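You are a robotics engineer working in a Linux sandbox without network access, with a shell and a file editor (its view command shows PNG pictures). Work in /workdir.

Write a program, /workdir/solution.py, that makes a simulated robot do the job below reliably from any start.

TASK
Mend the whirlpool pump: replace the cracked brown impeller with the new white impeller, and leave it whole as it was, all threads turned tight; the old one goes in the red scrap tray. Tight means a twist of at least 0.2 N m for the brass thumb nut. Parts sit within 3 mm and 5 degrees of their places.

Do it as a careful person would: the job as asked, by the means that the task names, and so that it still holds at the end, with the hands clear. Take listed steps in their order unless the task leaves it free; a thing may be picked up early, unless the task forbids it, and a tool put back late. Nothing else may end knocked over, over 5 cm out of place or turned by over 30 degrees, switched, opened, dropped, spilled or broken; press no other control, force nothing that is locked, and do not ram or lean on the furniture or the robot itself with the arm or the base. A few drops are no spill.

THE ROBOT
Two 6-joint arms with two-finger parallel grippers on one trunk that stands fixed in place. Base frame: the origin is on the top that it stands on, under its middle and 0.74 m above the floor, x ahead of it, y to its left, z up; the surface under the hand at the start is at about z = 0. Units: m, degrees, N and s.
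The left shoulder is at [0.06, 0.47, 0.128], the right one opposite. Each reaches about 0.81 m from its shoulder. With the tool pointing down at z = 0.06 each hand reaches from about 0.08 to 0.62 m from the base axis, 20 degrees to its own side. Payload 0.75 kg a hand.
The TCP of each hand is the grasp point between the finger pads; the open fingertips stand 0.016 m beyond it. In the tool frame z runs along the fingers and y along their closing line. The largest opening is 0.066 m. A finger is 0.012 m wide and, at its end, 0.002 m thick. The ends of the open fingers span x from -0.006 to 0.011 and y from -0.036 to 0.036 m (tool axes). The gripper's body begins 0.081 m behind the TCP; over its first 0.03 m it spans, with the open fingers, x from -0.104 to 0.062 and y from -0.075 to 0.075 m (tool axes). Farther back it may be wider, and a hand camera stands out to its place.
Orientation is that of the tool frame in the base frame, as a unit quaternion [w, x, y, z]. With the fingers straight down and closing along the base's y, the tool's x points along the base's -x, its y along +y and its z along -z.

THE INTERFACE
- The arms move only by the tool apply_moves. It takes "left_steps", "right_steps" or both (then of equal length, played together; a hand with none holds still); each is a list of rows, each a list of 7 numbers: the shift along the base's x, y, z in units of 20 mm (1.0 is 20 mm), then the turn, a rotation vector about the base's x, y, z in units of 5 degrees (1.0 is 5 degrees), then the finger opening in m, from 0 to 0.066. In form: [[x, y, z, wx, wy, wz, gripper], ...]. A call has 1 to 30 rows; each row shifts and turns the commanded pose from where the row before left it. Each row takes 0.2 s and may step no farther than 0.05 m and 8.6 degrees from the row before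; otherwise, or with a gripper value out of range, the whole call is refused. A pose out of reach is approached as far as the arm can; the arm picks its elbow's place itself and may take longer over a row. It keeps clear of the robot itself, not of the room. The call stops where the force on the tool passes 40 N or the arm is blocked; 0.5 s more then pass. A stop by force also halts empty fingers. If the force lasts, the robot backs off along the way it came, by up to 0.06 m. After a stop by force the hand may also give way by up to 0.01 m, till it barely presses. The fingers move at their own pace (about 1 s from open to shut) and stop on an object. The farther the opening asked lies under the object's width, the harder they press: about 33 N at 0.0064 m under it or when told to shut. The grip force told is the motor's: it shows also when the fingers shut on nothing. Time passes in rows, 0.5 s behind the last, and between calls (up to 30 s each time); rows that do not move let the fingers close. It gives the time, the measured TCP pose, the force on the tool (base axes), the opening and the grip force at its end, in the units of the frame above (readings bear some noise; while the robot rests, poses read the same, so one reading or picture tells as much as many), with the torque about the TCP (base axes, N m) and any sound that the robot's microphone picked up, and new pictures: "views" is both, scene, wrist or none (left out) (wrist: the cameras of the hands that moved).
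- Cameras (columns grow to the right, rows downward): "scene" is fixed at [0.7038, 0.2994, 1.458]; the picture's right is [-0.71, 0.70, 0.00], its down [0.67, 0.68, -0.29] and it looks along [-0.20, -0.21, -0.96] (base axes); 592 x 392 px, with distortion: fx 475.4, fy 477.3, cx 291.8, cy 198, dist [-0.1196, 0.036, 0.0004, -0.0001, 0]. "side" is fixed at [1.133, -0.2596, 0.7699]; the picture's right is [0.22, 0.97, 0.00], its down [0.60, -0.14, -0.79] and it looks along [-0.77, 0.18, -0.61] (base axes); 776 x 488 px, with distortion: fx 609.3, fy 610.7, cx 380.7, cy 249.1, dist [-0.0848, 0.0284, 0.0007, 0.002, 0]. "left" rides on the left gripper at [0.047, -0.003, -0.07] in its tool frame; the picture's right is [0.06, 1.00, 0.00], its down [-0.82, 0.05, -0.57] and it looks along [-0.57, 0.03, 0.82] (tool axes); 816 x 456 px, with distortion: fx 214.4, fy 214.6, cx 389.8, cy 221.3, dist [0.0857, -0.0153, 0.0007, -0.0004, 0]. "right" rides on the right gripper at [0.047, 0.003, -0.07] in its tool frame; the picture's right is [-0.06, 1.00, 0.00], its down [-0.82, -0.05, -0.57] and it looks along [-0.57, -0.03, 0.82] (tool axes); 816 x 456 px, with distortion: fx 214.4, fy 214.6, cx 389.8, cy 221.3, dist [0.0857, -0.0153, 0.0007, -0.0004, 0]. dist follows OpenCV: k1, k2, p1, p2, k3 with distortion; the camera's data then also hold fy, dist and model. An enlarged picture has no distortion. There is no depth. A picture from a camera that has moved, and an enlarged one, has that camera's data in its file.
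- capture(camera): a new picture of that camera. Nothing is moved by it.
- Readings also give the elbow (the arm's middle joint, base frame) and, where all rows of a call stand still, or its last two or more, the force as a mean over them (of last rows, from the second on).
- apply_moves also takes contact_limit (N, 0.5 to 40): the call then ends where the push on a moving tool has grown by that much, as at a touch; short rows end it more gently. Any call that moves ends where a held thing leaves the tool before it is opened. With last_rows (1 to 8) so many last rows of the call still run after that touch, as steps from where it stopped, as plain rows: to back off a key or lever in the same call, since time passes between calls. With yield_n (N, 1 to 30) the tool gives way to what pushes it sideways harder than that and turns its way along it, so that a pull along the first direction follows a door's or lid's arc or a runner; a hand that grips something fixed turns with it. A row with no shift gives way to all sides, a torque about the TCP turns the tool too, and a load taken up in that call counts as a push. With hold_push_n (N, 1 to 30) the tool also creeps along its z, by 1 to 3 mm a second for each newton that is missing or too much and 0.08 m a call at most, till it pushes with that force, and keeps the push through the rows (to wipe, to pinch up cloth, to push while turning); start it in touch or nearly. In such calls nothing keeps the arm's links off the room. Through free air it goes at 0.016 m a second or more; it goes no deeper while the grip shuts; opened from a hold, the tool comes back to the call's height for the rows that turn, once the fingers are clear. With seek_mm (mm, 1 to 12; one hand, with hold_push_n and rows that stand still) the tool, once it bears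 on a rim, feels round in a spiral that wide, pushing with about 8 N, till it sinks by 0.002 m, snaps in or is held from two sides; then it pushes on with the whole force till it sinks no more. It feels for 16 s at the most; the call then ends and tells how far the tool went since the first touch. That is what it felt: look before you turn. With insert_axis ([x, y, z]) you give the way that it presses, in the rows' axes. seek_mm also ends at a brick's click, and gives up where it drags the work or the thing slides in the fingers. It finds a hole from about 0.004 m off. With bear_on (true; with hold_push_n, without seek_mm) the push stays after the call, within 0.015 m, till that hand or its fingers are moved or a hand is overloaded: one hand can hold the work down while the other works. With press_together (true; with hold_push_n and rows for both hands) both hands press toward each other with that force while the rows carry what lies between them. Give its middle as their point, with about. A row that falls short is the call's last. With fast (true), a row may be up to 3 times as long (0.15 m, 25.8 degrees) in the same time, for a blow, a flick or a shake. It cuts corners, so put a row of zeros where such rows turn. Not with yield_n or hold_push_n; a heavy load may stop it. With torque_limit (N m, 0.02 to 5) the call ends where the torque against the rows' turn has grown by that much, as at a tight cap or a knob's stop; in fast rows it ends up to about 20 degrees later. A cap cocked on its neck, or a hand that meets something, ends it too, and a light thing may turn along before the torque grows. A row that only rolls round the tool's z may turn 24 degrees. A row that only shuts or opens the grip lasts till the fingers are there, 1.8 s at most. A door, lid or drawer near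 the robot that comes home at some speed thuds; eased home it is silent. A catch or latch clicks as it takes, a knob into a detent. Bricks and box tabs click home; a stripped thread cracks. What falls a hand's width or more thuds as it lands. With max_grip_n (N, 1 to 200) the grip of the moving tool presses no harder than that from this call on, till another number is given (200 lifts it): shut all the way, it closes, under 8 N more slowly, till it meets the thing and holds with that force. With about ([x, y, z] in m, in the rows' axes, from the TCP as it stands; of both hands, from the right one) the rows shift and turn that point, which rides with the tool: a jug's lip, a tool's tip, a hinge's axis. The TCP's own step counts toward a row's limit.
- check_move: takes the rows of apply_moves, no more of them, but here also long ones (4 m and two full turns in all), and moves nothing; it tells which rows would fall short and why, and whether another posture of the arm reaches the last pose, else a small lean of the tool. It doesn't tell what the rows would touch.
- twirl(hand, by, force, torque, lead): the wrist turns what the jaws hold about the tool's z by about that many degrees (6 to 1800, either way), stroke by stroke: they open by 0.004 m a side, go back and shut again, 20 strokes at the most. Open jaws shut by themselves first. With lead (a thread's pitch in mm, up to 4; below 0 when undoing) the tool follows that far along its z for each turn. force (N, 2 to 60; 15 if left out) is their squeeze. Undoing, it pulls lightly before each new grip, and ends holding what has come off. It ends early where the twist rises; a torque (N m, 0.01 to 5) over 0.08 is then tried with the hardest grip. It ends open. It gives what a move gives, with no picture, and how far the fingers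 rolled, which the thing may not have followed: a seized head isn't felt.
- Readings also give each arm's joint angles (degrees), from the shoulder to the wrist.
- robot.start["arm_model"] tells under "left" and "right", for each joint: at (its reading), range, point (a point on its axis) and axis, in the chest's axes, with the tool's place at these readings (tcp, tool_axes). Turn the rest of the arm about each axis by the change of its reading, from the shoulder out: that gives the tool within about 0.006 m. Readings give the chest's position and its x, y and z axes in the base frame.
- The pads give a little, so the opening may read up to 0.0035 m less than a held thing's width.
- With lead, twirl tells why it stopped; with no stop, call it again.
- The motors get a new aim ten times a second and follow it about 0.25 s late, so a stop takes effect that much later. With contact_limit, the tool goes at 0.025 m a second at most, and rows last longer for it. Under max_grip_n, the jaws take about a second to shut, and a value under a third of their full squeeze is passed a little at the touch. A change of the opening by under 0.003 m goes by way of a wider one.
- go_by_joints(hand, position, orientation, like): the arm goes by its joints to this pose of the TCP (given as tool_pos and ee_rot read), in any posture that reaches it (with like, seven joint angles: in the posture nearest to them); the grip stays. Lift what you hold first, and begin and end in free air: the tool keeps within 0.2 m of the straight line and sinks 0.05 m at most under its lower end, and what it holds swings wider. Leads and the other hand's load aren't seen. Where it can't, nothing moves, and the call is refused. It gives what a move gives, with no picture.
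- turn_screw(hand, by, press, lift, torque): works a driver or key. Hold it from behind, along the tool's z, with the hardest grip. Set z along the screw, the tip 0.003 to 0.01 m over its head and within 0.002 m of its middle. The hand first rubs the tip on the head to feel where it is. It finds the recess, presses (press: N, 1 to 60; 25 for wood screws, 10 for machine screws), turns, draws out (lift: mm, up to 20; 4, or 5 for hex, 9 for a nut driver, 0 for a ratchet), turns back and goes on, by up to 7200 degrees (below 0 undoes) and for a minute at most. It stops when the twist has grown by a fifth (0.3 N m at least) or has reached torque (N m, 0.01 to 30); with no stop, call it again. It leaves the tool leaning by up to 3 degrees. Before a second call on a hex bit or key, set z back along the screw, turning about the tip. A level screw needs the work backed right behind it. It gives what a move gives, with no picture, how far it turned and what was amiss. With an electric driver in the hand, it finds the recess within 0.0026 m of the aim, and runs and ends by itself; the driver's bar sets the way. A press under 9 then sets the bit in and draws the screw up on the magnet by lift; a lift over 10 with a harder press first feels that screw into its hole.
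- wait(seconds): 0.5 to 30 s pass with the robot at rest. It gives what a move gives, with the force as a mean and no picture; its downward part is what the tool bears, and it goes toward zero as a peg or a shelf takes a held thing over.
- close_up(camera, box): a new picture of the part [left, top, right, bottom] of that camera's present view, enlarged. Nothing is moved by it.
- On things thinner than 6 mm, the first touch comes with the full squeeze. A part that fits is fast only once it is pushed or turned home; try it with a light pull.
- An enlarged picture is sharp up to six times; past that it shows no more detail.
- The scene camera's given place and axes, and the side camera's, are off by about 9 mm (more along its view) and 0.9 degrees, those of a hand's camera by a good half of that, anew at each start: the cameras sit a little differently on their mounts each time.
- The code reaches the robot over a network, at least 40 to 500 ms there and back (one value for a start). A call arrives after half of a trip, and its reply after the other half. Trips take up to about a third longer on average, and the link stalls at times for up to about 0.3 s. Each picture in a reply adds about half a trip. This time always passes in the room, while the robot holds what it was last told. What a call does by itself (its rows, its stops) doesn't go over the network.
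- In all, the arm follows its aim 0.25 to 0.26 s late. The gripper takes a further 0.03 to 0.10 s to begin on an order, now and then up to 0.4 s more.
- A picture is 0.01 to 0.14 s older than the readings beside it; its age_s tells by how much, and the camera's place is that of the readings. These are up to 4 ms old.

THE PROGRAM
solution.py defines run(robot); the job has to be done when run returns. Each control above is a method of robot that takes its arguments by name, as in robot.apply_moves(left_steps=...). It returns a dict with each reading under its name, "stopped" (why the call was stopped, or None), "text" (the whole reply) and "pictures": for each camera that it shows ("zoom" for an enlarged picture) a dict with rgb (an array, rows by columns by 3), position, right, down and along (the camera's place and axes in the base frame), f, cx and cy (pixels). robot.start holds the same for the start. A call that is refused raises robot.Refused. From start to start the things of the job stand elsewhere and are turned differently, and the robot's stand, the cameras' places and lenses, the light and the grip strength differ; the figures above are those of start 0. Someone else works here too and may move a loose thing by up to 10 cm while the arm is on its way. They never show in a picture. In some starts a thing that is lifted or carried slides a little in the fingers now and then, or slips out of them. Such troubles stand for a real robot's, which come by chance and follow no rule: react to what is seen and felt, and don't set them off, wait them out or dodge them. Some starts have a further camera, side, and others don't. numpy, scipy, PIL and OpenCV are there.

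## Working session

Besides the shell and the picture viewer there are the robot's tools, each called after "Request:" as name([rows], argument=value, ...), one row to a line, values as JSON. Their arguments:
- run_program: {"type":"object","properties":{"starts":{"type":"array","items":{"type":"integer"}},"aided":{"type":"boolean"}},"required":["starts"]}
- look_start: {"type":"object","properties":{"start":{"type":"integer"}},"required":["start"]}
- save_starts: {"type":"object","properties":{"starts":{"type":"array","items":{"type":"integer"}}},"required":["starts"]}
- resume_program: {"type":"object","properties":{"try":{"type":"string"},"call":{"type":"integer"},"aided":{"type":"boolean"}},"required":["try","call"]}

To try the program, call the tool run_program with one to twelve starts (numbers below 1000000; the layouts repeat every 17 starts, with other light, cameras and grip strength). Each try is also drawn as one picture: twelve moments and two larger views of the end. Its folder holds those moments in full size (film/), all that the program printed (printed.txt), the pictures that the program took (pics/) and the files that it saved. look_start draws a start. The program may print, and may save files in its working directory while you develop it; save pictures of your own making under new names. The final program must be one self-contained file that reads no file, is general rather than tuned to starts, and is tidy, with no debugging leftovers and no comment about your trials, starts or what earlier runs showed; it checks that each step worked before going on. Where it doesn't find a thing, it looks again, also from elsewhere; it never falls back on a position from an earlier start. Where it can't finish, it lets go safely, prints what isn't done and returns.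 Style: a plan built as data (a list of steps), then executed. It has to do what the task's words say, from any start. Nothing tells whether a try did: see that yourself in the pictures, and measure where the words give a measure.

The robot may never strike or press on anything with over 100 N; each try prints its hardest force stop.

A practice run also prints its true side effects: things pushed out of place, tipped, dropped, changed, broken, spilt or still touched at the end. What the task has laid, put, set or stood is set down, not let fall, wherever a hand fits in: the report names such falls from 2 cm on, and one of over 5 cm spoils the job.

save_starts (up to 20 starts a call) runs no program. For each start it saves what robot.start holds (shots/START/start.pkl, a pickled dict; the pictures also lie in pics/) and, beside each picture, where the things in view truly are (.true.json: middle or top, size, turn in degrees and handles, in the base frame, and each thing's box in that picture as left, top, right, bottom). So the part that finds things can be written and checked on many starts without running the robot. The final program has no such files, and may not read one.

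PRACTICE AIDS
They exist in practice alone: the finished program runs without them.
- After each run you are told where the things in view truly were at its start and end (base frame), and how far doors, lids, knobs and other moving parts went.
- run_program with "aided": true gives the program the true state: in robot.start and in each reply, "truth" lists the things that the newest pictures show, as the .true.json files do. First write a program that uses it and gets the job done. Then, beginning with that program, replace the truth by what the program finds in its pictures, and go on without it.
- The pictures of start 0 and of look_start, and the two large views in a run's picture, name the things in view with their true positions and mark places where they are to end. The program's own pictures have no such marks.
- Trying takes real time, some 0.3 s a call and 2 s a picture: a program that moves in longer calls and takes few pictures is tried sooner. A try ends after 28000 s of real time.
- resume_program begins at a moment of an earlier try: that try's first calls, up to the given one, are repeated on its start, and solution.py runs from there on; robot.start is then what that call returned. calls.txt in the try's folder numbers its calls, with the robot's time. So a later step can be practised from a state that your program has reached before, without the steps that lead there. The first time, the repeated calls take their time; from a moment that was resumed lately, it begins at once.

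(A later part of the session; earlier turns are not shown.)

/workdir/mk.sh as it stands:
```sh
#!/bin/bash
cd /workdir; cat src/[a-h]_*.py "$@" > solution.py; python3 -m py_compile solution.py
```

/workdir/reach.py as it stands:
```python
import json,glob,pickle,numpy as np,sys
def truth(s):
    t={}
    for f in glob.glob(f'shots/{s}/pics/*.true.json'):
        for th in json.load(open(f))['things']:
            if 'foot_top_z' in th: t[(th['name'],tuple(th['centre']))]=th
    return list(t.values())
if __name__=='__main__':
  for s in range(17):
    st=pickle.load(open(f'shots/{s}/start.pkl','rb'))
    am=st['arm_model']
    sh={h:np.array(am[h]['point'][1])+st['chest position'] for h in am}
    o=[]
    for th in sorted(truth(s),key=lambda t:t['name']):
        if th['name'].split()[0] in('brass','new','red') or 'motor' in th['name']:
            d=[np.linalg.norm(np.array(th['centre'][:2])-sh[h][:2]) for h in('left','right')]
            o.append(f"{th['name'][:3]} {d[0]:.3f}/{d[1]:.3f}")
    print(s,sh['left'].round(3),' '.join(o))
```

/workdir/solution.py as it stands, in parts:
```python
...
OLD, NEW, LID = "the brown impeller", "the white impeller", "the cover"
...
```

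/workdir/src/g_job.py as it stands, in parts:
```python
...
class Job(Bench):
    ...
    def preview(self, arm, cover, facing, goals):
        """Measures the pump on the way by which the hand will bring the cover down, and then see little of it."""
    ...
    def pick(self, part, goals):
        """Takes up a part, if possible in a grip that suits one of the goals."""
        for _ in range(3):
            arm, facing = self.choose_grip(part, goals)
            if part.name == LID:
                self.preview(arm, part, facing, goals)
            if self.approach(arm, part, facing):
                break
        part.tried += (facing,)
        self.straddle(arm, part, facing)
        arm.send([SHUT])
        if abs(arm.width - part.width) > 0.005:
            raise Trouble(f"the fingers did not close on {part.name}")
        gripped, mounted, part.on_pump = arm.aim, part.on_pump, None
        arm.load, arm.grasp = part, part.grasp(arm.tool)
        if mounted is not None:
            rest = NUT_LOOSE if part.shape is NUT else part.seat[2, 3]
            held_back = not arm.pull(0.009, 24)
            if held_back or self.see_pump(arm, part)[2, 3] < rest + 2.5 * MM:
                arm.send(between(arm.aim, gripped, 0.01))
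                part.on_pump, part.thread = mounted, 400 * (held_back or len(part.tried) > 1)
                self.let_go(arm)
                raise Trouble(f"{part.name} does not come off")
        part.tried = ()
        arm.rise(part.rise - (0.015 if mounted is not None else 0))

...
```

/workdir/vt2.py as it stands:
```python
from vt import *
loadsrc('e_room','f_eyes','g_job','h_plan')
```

```bash
cd /workdir && sed -n 60,180p src/g_job.py; sed -n 266,320p src/g_job.py; sed -n 112,150p src/e_room.py
```

```text
    def bearing_down(self, end):
        """The drop of the aim with which a hand that grips here lifts the nut nowhere on its way to an angle."""
        return (self.arm.aim - self.arm.read)[2, 3] - min(self.lead(self.roll)[2], self.lead(end)[2])

    def turn(self, rolls, drop=0.0):
        """Rolls the shut hand through these angles; gives the torque beyond that of a nut which runs freely."""
        self.move(SHUT, -UP * drop, rolls)
        if self.arm.width < 0.018:
            raise Trouble("the fingers have no nut between them")
        return self.arm.torque - np.clip(np.median(self.idle), 0, 0.1)

    def spin(self, press, most=np.inf):
        """Runs the nut most of the way round, but by so many degrees at most; gives the degrees."""
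        turned = 0.0
        while turned < min(most, 200):
            sweep = np.clip(most - turned, 30, self.sweep)
            end, turned = self.first + self.way * sweep, turned + sweep
            self.centre()
            self.turn(self.steps(end, 23), self.bearing_down(end) + press)
            self.idle.append(self.arm.torque)
            self.regrip(self.first)
        return turned

    def loosen(self):
        self.regrip(self.firm[0])
        self.centre()
        self.turn(self.firm[2::2])
        self.regrip(self.first)

    def run_home(self):
        """Turns the nut most of the way round, unless it meets its seat before; tells whether it does."""
        for _ in range(self.count):
            self.centre()
            self.turn([self.first], self.bearing_down(self.last))
            seated = any(self.turn([roll]) > SEATED for roll in self.steps(self.last, 23))
            self.regrip(self.first)
            if seated:
                return True
        return False

    def draw_tight(self):
        """Turns on in small steps till the torque is high, and gives its peak. If that is enough, the hand stays."""
        self.regrip(self.firm[0])
        self.centre()
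        peak = 0.0
        for roll in self.firm:
            peak = max(peak, self.turn([roll]))
            if peak > TIGHT:
                break
        if peak < TIGHT_ENOUGH:
            self.regrip(self.first)
        return peak


class Job(Bench):
    """The steps of the repair. Each can be taken up again from wherever a trouble has left it."""

    def approach(self, arm, part, facing):
        """Brings the open hand over a part and measures it; tells whether it is about where it was, and in reach."""
        self.prepare(arm)
        planned, arm.opening = part.at, part.opening
        self.go(arm, shifted(facing, part.middle + UP * part.rise))
        if part.on_pump is not None:
            self.see_pump(arm, part, 0.03)
        else:
            self.see_part(arm, part, 0.03)
            if not arm.levelled and tilt_of(part.at) < 10:
                part.at = arm.level(part.at)
        hover = shifted(facing, part.middle + UP * (part.rise - 0.018))
        return norm((part.at - planned)[:2, 3]) < 0.025 and np.isfinite(arm.strain(hover))

    def hover(self, arm, part, facing):
        """Holds the fingertips just above a part, exactly over it."""
        for _ in range(4):
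            arm.settle(shifted(facing, part.middle + UP * (part.rise - 0.018)))
            self.see_part(arm, part)
            if norm((grip_of(arm.tool)[0] - part.middle)[:2]) < 1.5 * MM:
                return

    def straddle(self, arm, part, facing):
        """Sets the open fingers round a part, coming straight down."""
        for _ in range(3):
            self.hover(arm, part, facing)
            for share in (0.6, 1):
                arm.rise(share * min((part.middle - grip_of(arm.tool)[0])[2], 0))
            self.see_part(arm, part)
            miss = grip_of(arm.tool)[0] - part.middle
            if norm(miss[:2]) < 3 * MM:
                return
            arm.rise(part.rise)
            if miss[2] > 8 * MM:
                break
        raise Trouble(f"the fingers do not get round {part.name}")

    def choose_grip(self, part, goals):
        """The arm and facing to take a part with: for one of the goals if possible, else to lay it better."""
        if part.lost:
            self.locate(part)
        grips = [(*self.room.best_grip(part, goals, self.arm), part.endwise)
                 for part.endwise in (False, True)[:1 + (60 < tilt_of(part.at) < 120)]]
        _, arm, facing, part.endwise = min(grips, key=lambda grip: grip[0])
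        if not arm:
            part.lost = part.on_pump is None
            raise Trouble(f"no arm can take {part.name}")
        return arm, facing

    def preview(self, arm, cover, facing, goals):
        """Measures the pump on the way by which the hand will bring the cover down, and then see little of it."""
        grasp = cover.grasp(shifted(facing, cover.middle))
        cost, goal = self.room.best_goal(arm, cover, grasp, goals)
        if np.isfinite(cost) and goal[2, 3] > DECK / 2:
            self.prepare(arm)
            for height in (0.09, 0.04):
                arm.opening, tool = cover.opening, arm.in_reach(shifted(goal, UP * height) @ inverse(grasp))
                if np.isfinite(self.room.costs(arm, tool[None], cover.opening, part=cover)[0]):
                    self.go(arm, tool)
                    arm.settle(tool, tries=1)
                    self.see_pump(arm, span=0.03)

    def pick(self, part, goals):
    def slip_on(self, part, tip, rest, force, play):
        """Lowers a part over its studs or its shaft, from their tip to where it rests, and leaves it there.

        Where it meets the tip instead, it feels round in steps of the play that it has.
        """
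        room = self.room
        arm = self.fetch(part, room.seats(part))
        _, goal = room.best_goal(arm, part, arm.grasp, room.seats(part))
        seat = shifted(inverse(room.pump) @ goal, -UP * part.seat[2, 3])
        self.go(arm, room.pump @ shifted(seat, UP * (tip + 0.03)) @ inverse(arm.grasp))
        self.see_pump(arm, part, 0.03)
        for ahead, left, round_about in FEELING:
            yaw = grip_of(inverse(room.pump) @ arm.tool)[1]
            place = shifted(seat, play * (ahead * heading(yaw) + left * heading(yaw + 90)) + UP * (tip + 0.0065))
            self.align(part, upright((0, 0, 0), round_about * play / MM) @ place, play / 2)
            arm.rise(-2.5 * MM)
            arm.press(tip - rest + 0.02, force)
            height = self.see_pump(arm, part)[2, 3]
            if height < tip - 0.003 and height > rest + 0.002:
                arm.press(height - rest + 0.005, force / 2)
                height = self.see_pump(arm, part)[2, 3]
            if height < rest + 0.004:
                part.on_pump = shifted(seat, UP * rest)
                self.let_go(arm)
                return
            arm.rise(tip - height + 0.03)
        raise Trouble(f"{part.name} does not go on")

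    def check_seat(self, part):
        """Sees that a part sits in its place on the pump."""
        seen = inverse(part.on_pump) @ self.see_pump(self.arm, part)
        if norm(seen[:3, 3]) > 2.2 * MM or tilt_of(seen) > 3.5 or abs(yaw_of(seen)) > 4:
            part.on_pump = part.on_pump @ seen
            raise Trouble(f"{part.name} does not sit right")

    def set_round(self, nut, way):
        """Sets the open fingers round a nut, ready to turn it counterclockwise (1) or clockwise (-1)."""
        for _ in range(3):
            arm, facing, *rolls = self.room.stance(nut)
            first, last = rolls[::way]
            facing, = rolled(facing, [first])
            if self.approach(arm, nut, facing):
                break
        self.straddle(arm, nut, facing)
        return Strokes(arm, nut, first, last)

    def gauge(self, nut):
        """Measures a nut between the open fingers; gives how high it is screwed."""
        self.see_part(self.arm, nut, 0.006)
        return nut.on_pump[2, 3]

    def unscrew(self, nut):
        """Turns a nut till it is off its thread, and keeps it down on its stud. The last stroke is a whole one."""
        strokes = self.set_round(nut, 1)
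        height = nut.on_pump[2, 3]
        gaps = self.clearance(arm, ends[:, judged], opening, part).min(0)
        costs[judged] += np.where(gaps > 0, np.interp(gaps, (0, 0.007, 0.025), (22, 1.8, 0)), np.inf)
        return costs

    def spots(self, part, tilts=(0,)):
        """The poses with these tilts at which a part can be laid on the free table, and what speaks against each.

        A tight spot is the last resort; it can do for a wide part, which fills little of the circle round it.
        To stand up a part that is laid tilted, a hand needs more room round it and the middle of its reach.
        """
        drums = self.drums(part)
        taken = (lengths(self.table[:, None, :2] - drums[:, :2]) - drums[:, 2]).min(1)
        spare = np.minimum(self.free, taken) - part.radius
        extra = 5 * lengths((self.table - self.pump[:3, 3])[:, :2]) + 40 * excess(0.08 - spare)
        extra += 400 * excess(0.025 - spare)
        if any(tilts):
            reach = np.min([lengths((self.table - arm.shoulder)[:, :2]) for arm in self.arms], 0)
            extra += 10 + tilts[0] / 6 + 60 * excess(0.15 - spare) + 40 * excess(np.abs(reach - 0.37) - 0.06)
        chosen = np.flatnonzero(spare > 0.025 - 0.8 * excess(part.radius - 0.04))
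        chosen = chosen[np.argsort(extra[chosen])[:400 // len(tilts)]]
        turned = [upright((0, 0, 0), yaw) @ part.resting(tilt) for yaw in range(0, 360, 30) for tilt in tilts]
        goals = shifted(np.tile(turned, (len(chosen), 1, 1, 1)), self.table[chosen, None])
        return goals.reshape(-1, 4, 4), np.repeat(extra[chosen], len(turned))

    def ways_aside(self, part):
        """The sets of goals at which a part may be laid aside.

        A nut that can't be stood up at once is laid on its side, left to tip over onto that, or put on its head.
        """
        ways = ((0,), (84, -84), (115, -115), (180,))[part.endwise:4 if part.shape is NUT else 1]
        return [self.spots(part, tilts) for tilts in ways]

    def seats(self, part):
        """The poses in which a part sits in its place on the pump, and what speaks against each."""
        goals = [self.pump @ part.seat @ upright((0, 0, 0), yaw) for yaw in range(0, 360, part.period or 15)]
        return np.array(goals), np.zeros(len(goals))

    def in_tray(self):
        """The poses in which an impeller lies about in the middle of the red tray, and what speaks against each."""
```

```bash
cd /workdir && export OMP_NUM_THREADS=1 && python3 - <<'E'
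import re
p='src/g_job.py'
s=open(p).read()
a=s.index("    def preview(self"); b=s.index("    def pick(self")
body=s[a:b].replace("cover","part")
s=s[:a]+body+s[b:]
assert s.count("            if part.name == LID:\n                self.preview")==1
s=s.replace("            if part.name == LID:\n                self.preview","            if part.period:\n                self.preview")
open(p,'w').write(s)
E
./mk.sh; sed -n 167,187p src/g_job.py; grep -n "period" src/*.py | head -20; md5sum solution.py
(timeout 100 python3 fake.py 4 > /tmp/f4.txt 2>&1 &) ; timeout 100 python3 fake.py 7 > /tmp/f7.txt 2>&1; sleep 3; tail -n 8 /tmp/f4.txt /tmp/f7.txt
```

```text
    def preview(self, arm, part, facing, goals):
        """Measures the pump on the way by which the hand will bring the part down, and then see little of it."""
        grasp = part.grasp(shifted(facing, part.middle))
        cost, goal = self.room.best_goal(arm, part, grasp, goals)
        if np.isfinite(cost) and goal[2, 3] > DECK / 2:
            self.prepare(arm)
            for height in (0.09, 0.04):
                arm.opening, tool = part.opening, arm.in_reach(shifted(goal, UP * height) @ inverse(grasp))
                if np.isfinite(self.room.costs(arm, tool[None], part.opening, part=part)[0]):
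                    self.go(arm, tool)
                    arm.settle(tool, tries=1)
                    self.see_pump(arm, span=0.03)

    def pick(self, part, goals):
        """Takes up a part, if possible in a grip that suits one of the goals."""
        for _ in range(3):
            arm, facing = self.choose_grip(part, goals)
            if part.period:
                self.preview(arm, part, facing, goals)
            if self.approach(arm, part, facing):
                break
src/c_shapes.py:75:    period: int                 # the turn after which it looks the same, 0 for a round thing
src/c_shapes.py:131:                for spin in range(0, self.period or 1, 30 if tilt else 12)]
src/c_shapes.py:136:        if self.period:
src/c_shapes.py:144:        return [shift, shift, shift, tilt, tilt, tilt if self.period else 0.01]
src/e_room.py:146:        goals = [self.pump @ part.seat @ upright((0, 0, 0), yaw) for yaw in range(0, 360, part.period or 15)]
src/f_eyes.py:190:            yaws = range(-30, 30, 10) if part.period == 60 else (-6, 0, 6) if part.period else (0,)
src/g_job.py:184:            if part.period:
src/g_job.py:263:            if norm(miss[:2]) < tolerance and abs(miss[2]) < 3 * MM and (abs(miss[5]) < 2 or not part.period):
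42793856d7bb22d0aea7b9b95e79d4c4  solution.py
==> /tmp/f4.txt <==

==> /tmp/f7.txt <==
7 1441s calls 636 pics 243 cpu 47 Tl0/305 Gfir:l0,60c2 P(0.33,0.24) Tl0/285 Gsec:l0,-45c2 P(0.48,0.18) Tr5/300 Gthi:r10,30c5 P(0.33,-0.15) Gcov:l10,0c7 PV0 P(0.60,0.30) Gbro:l0,0c1 PV0 P(0.09,0.15) Gwhi:r30,-0c7 PV2 Gcov:l10,0c4 PV2 Gfir:l0,0c2 Tl0/305 Gsec:l0,0c1 Tl0/285 Gthi:r10,0c6 Tr5/300 ['  the first nut is tight at 0.60 N m', '  the second nut is tight at 0.60 N m', '  the third nut is tight at 0.60 N m']
```

```bash
cd /workdir; md5sum solution.py; cat /tmp/f4.txt | tail -n 4; pgrep -af fake.py; python3 -c "import ast;ast.parse(open('solution.py').read());print('ok')"
```

```text
42793856d7bb22d0aea7b9b95e79d4c4  solution.py
4 1394s calls 618 pics 243 cpu 50 Tl0/285 Gfir:l0,60c2 P(0.03,0.24) Tl0/320 Gsec:l0,-30c2 P(0.36,0.03) Tl0/320 Gthi:l0,0c2 P(-0.03,0.15) Gcov:l0,0c8 PV0 P(0.21,0.66) Gbro:r20,0c5 PV0 P(0.21,-0.28) Gwhi:l0,15c1 PV2 Gcov:l0,0c1 PV2 Gfir:l0,0c2 Tl0/285 Gsec:l0,0c4 Tl0/320 Gthi:l0,-15c1 Tl0/320 ['  the first nut is tight at 0.60 N m', '  the second nut is tight at 0.60 N m', '  the third nut is tight at 0.60 N m']
ok
```

Request:
run_program(starts=[1105,1126,1129])

```text
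start 1105: the program ran to its end; ended at 1610 s after 1002 calls; force stops 0; side effects: none; picture: runs/048_start1105/film.png
truly, at the start (base frame, m): pump motor middle [0.295, 0.034, 0.081], turned 119.0 degrees; pump cover middle [0.295, 0.034, 0.167], turned 119.0 degrees; new white impeller middle [0.561, -0.096, 0.016], turned -178.0 degrees; brass thumb nut middle [0.227, -0.004, 0.16], turned 119.0 degrees; brass thumb nut middle [0.354, -0.017, 0.16], turned 119.0 degrees; brass thumb nut middle [0.283, 0.111, 0.16], turned 119.0 degrees; cracked brown impeller middle [0.295, 0.034, 0.155], turned 119.0 degrees; scrap top [0.098, 0.16, 0.004], turned 150.0 degrees; red scrap tray middle [0.098, 0.16, 0.015], turned 150.0 degrees; pump leaflet middle [0.378, -0.398, 0.133], turned 140.0 degrees; green spares tray middle [0.516, -0.248, 0.007], turned 135.0 degrees
truly, at the end (base frame, m): pump motor middle [0.295, 0.034, 0.081], turned 119.0 degrees; pump cover middle [0.296, 0.035, 0.167], turned 119.0 degrees; new white impeller middle [0.295, 0.034, 0.155], turned 180.0 degrees; brass thumb nut middle [0.226, -0.004, 0.16], turned -56.0 degrees; brass thumb nut middle [0.353, -0.017, 0.16], turned -9.0 degrees; brass thumb nut middle [0.283, 0.111, 0.16], turned -43.0 degrees; cracked brown impeller middle [0.099, 0.162, 0.02], turned 90.0 degrees; scrap top [0.098, 0.16, 0.004], turned 150.0 degrees; pump leaflet middle [0.378, -0.398, 0.133], turned 140.0 degrees; yellow t-shirt middle [0.277, -0.644, 0.034]
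find the pump and the things round it
unscrew the first nut and lay it aside
unscrew the second nut and lay it aside
unscrew the third nut and lay it aside
lift the cover off and lay it aside
pull the brown impeller off and put it in the red tray
push the white impeller onto the shaft
put the cover back
screw the first nut on tight
  the first nut is tight at 0.45 N m
screw the second nut on tight
  the second nut is tight at 0.37 N m
screw the third nut on tight
  the third nut is tight at 0.42 N m
take the hands away
The pump is mended.

start 1126: the program ran to its end; ended at 497 s after 308 calls; force stops 3, the hardest at 40 N; side effects: none; picture: runs/048_start1126/film.png
truly, at the start (base frame, m): pump motor middle [0.166, 0.075, 0.081], turned -94.0 degrees; pump cover middle [0.166, 0.075, 0.167], turned -94.0 degrees; new white impeller middle [0.192, 0.267, 0.02], turned -64.0 degrees; brass thumb nut middle [0.244, 0.07, 0.16], turned -94.0 degrees; brass thumb nut middle [0.144, 0.15, 0.16], turned -94.0 degrees; brass thumb nut middle [0.135, 0.004, 0.16], turned -94.0 degrees; cracked brown impeller middle [0.166, 0.075, 0.155], turned -94.0 degrees; scrap top [0.208, -0.276, 0.004], turned -77.0 degrees; pump leaflet middle [0.395, 0.332, 0.133], turned -88.0 degrees; green spares tray middle [0.195, 0.293, 0.007], turned -88.0 degrees; red scrap tray middle [0.208, -0.276, 0.015], turned -77.0 degrees; yellow t-shirt middle [0.61, 0.401, 0.034]; red t-shirt middle [0.62, -0.381, 0.034]
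truly, at the end (base frame, m): pump motor middle [0.505, -0.057, 0.081], turned -40.0 degrees; pump cover middle [0.505, -0.058, 0.167], turned -40.0 degrees; new white impeller middle [0.192, 0.267, 0.02], turned -64.0 degrees; brass thumb nut middle [0.555, 0.003, 0.16], turned -56.0 degrees; brass thumb nut middle [0.431, -0.03, 0.16], turned 35.0 degrees; brass thumb nut middle [-0.001, 0.244, 0.019], turned 136.0 degrees; scrap top [0.208, -0.276, 0.004], turned -77.0 degrees; pump leaflet middle [0.401, 0.332, 0.133], turned -86.0 degrees; green spares tray middle [0.195, 0.293, 0.007], turned -88.0 degrees; red scrap tray middle [0.208, -0.276, 0.015], turned -77.0 degrees
find the pump and the things round it
unscrew the first nut and lay it aside
unscrew the second nut and lay it aside
  the pump is not where it was
  the pump is not where it was
  the second nut is not in its place on the pump
  the left arm was stopped in row 3 (left hand): the force on the tool passed its limit at 40 N (the readings are from after the stop); the commanded pose is now the measured one
  the second nut slipped out of the fingers
  the second nut slipped out of the fingers
  the right arm fell short of its goal
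  the right arm fell short of its goal
  the right arm fell short of its goal
  the right arm was stopped in row 22 (right hand): the force on the tool passed its limit at 40 N (the readings are from after the stop); the commanded pose is now the measured one
Not done: unscrew the second nut and lay it aside; unscrew the third nut and lay it aside; lift the cover off and lay it aside; pull the brown impeller off and put it in the red tray; push the white impeller onto the shaft; put the cover back; screw the first nut on tight; screw the second nut on tight; screw the third nut on tight; take the hands away

start 1129: the program ran to its end; ended at 1762 s after 967 calls; force stops 0; side effects: none; picture: runs/048_start1129/film.png
truly, at the start (base frame, m): pump motor middle [0.32, 0.042, 0.081], turned 97.0 degrees; pump cover middle [0.32, 0.042, 0.167], turned 97.0 degrees; new white impeller middle [0.488, -0.08, 0.016], turned -160.0 degrees; brass thumb nut middle [0.242, 0.032, 0.16], turned 97.0 degrees; brass thumb nut middle [0.355, -0.028, 0.16], turned 97.0 degrees; brass thumb nut middle [0.337, 0.118, 0.16], turned 97.0 degrees; cracked brown impeller middle [0.32, 0.042, 0.155], turned 97.0 degrees; scrap top [0.089, 0.145, 0.004], turned 129.0 degrees; red scrap tray middle [0.089, 0.145, 0.015], turned 129.0 degrees; green spares tray middle [0.535, -0.271, 0.007], turned 127.0 degrees; pump leaflet middle [0.373, -0.451, 0.133], turned 131.0 degrees
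truly, at the end (base frame, m): pump motor middle [0.32, 0.041, 0.081], turned 97.0 degrees; pump cover middle [0.321, 0.041, 0.167], turned 97.0 degrees; new white impeller middle [0.32, 0.041, 0.155], turned -142.0 degrees; brass thumb nut middle [0.242, 0.032, 0.16], turned -69.0 degrees; brass thumb nut middle [0.355, -0.029, 0.16], turned -45.0 degrees; brass thumb nut middle [0.338, 0.117, 0.16], turned -74.0 degrees; cracked brown impeller middle [0.088, 0.146, 0.02], turned 71.0 degrees; scrap top [0.089, 0.145, 0.004], turned 129.0 degrees; pump leaflet middle [0.373, -0.451, 0.133], turned 131.0 degrees; yellow t-shirt middle [0.277, -0.644, 0.034]
find the pump and the things round it
unscrew the first nut and lay it aside
unscrew the second nut and lay it aside
unscrew the third nut and lay it aside
lift the cover off and lay it aside
pull the brown impeller off and put it in the red tray
push the white impeller onto the shaft
put the cover back
screw the first nut on tight
  the first nut is tight at 0.38 N m
screw the second nut on tight
  the second nut is tight at 0.36 N m
screw the third nut on tight
  the third nut is tight at 0.39 N m
take the hands away
The pump is mended.
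```

```bash
cd /workdir; md5sum solution.py; ls runs/048_start1126 | head -20
```

```text
42793856d7bb22d0aea7b9b95e79d4c4  solution.py
calls.txt
film
film.png
pics
printed.txt
solution.py
```

View /workdir/runs/048_start1126/film.png

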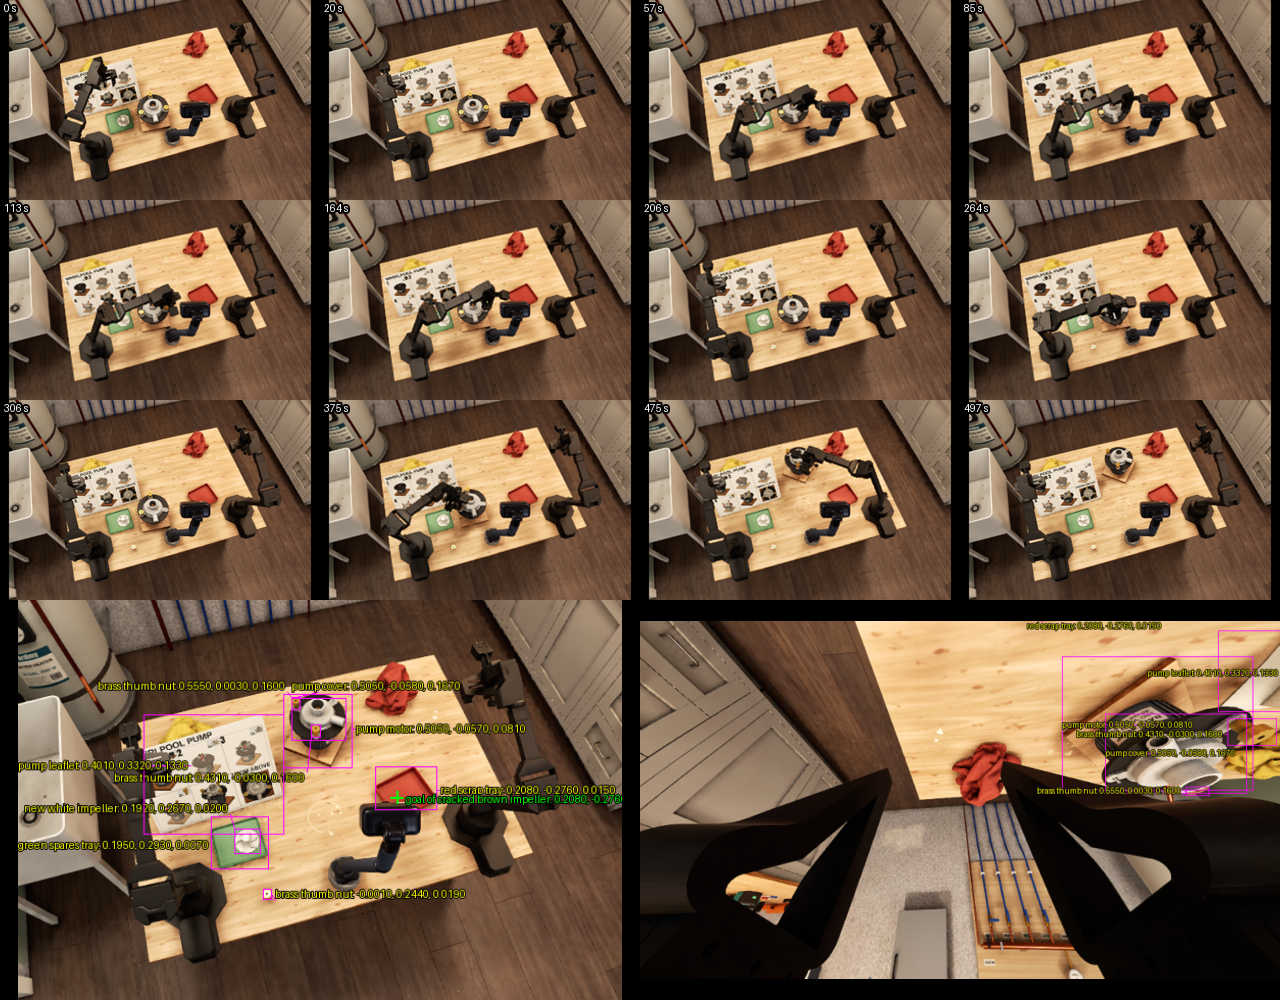

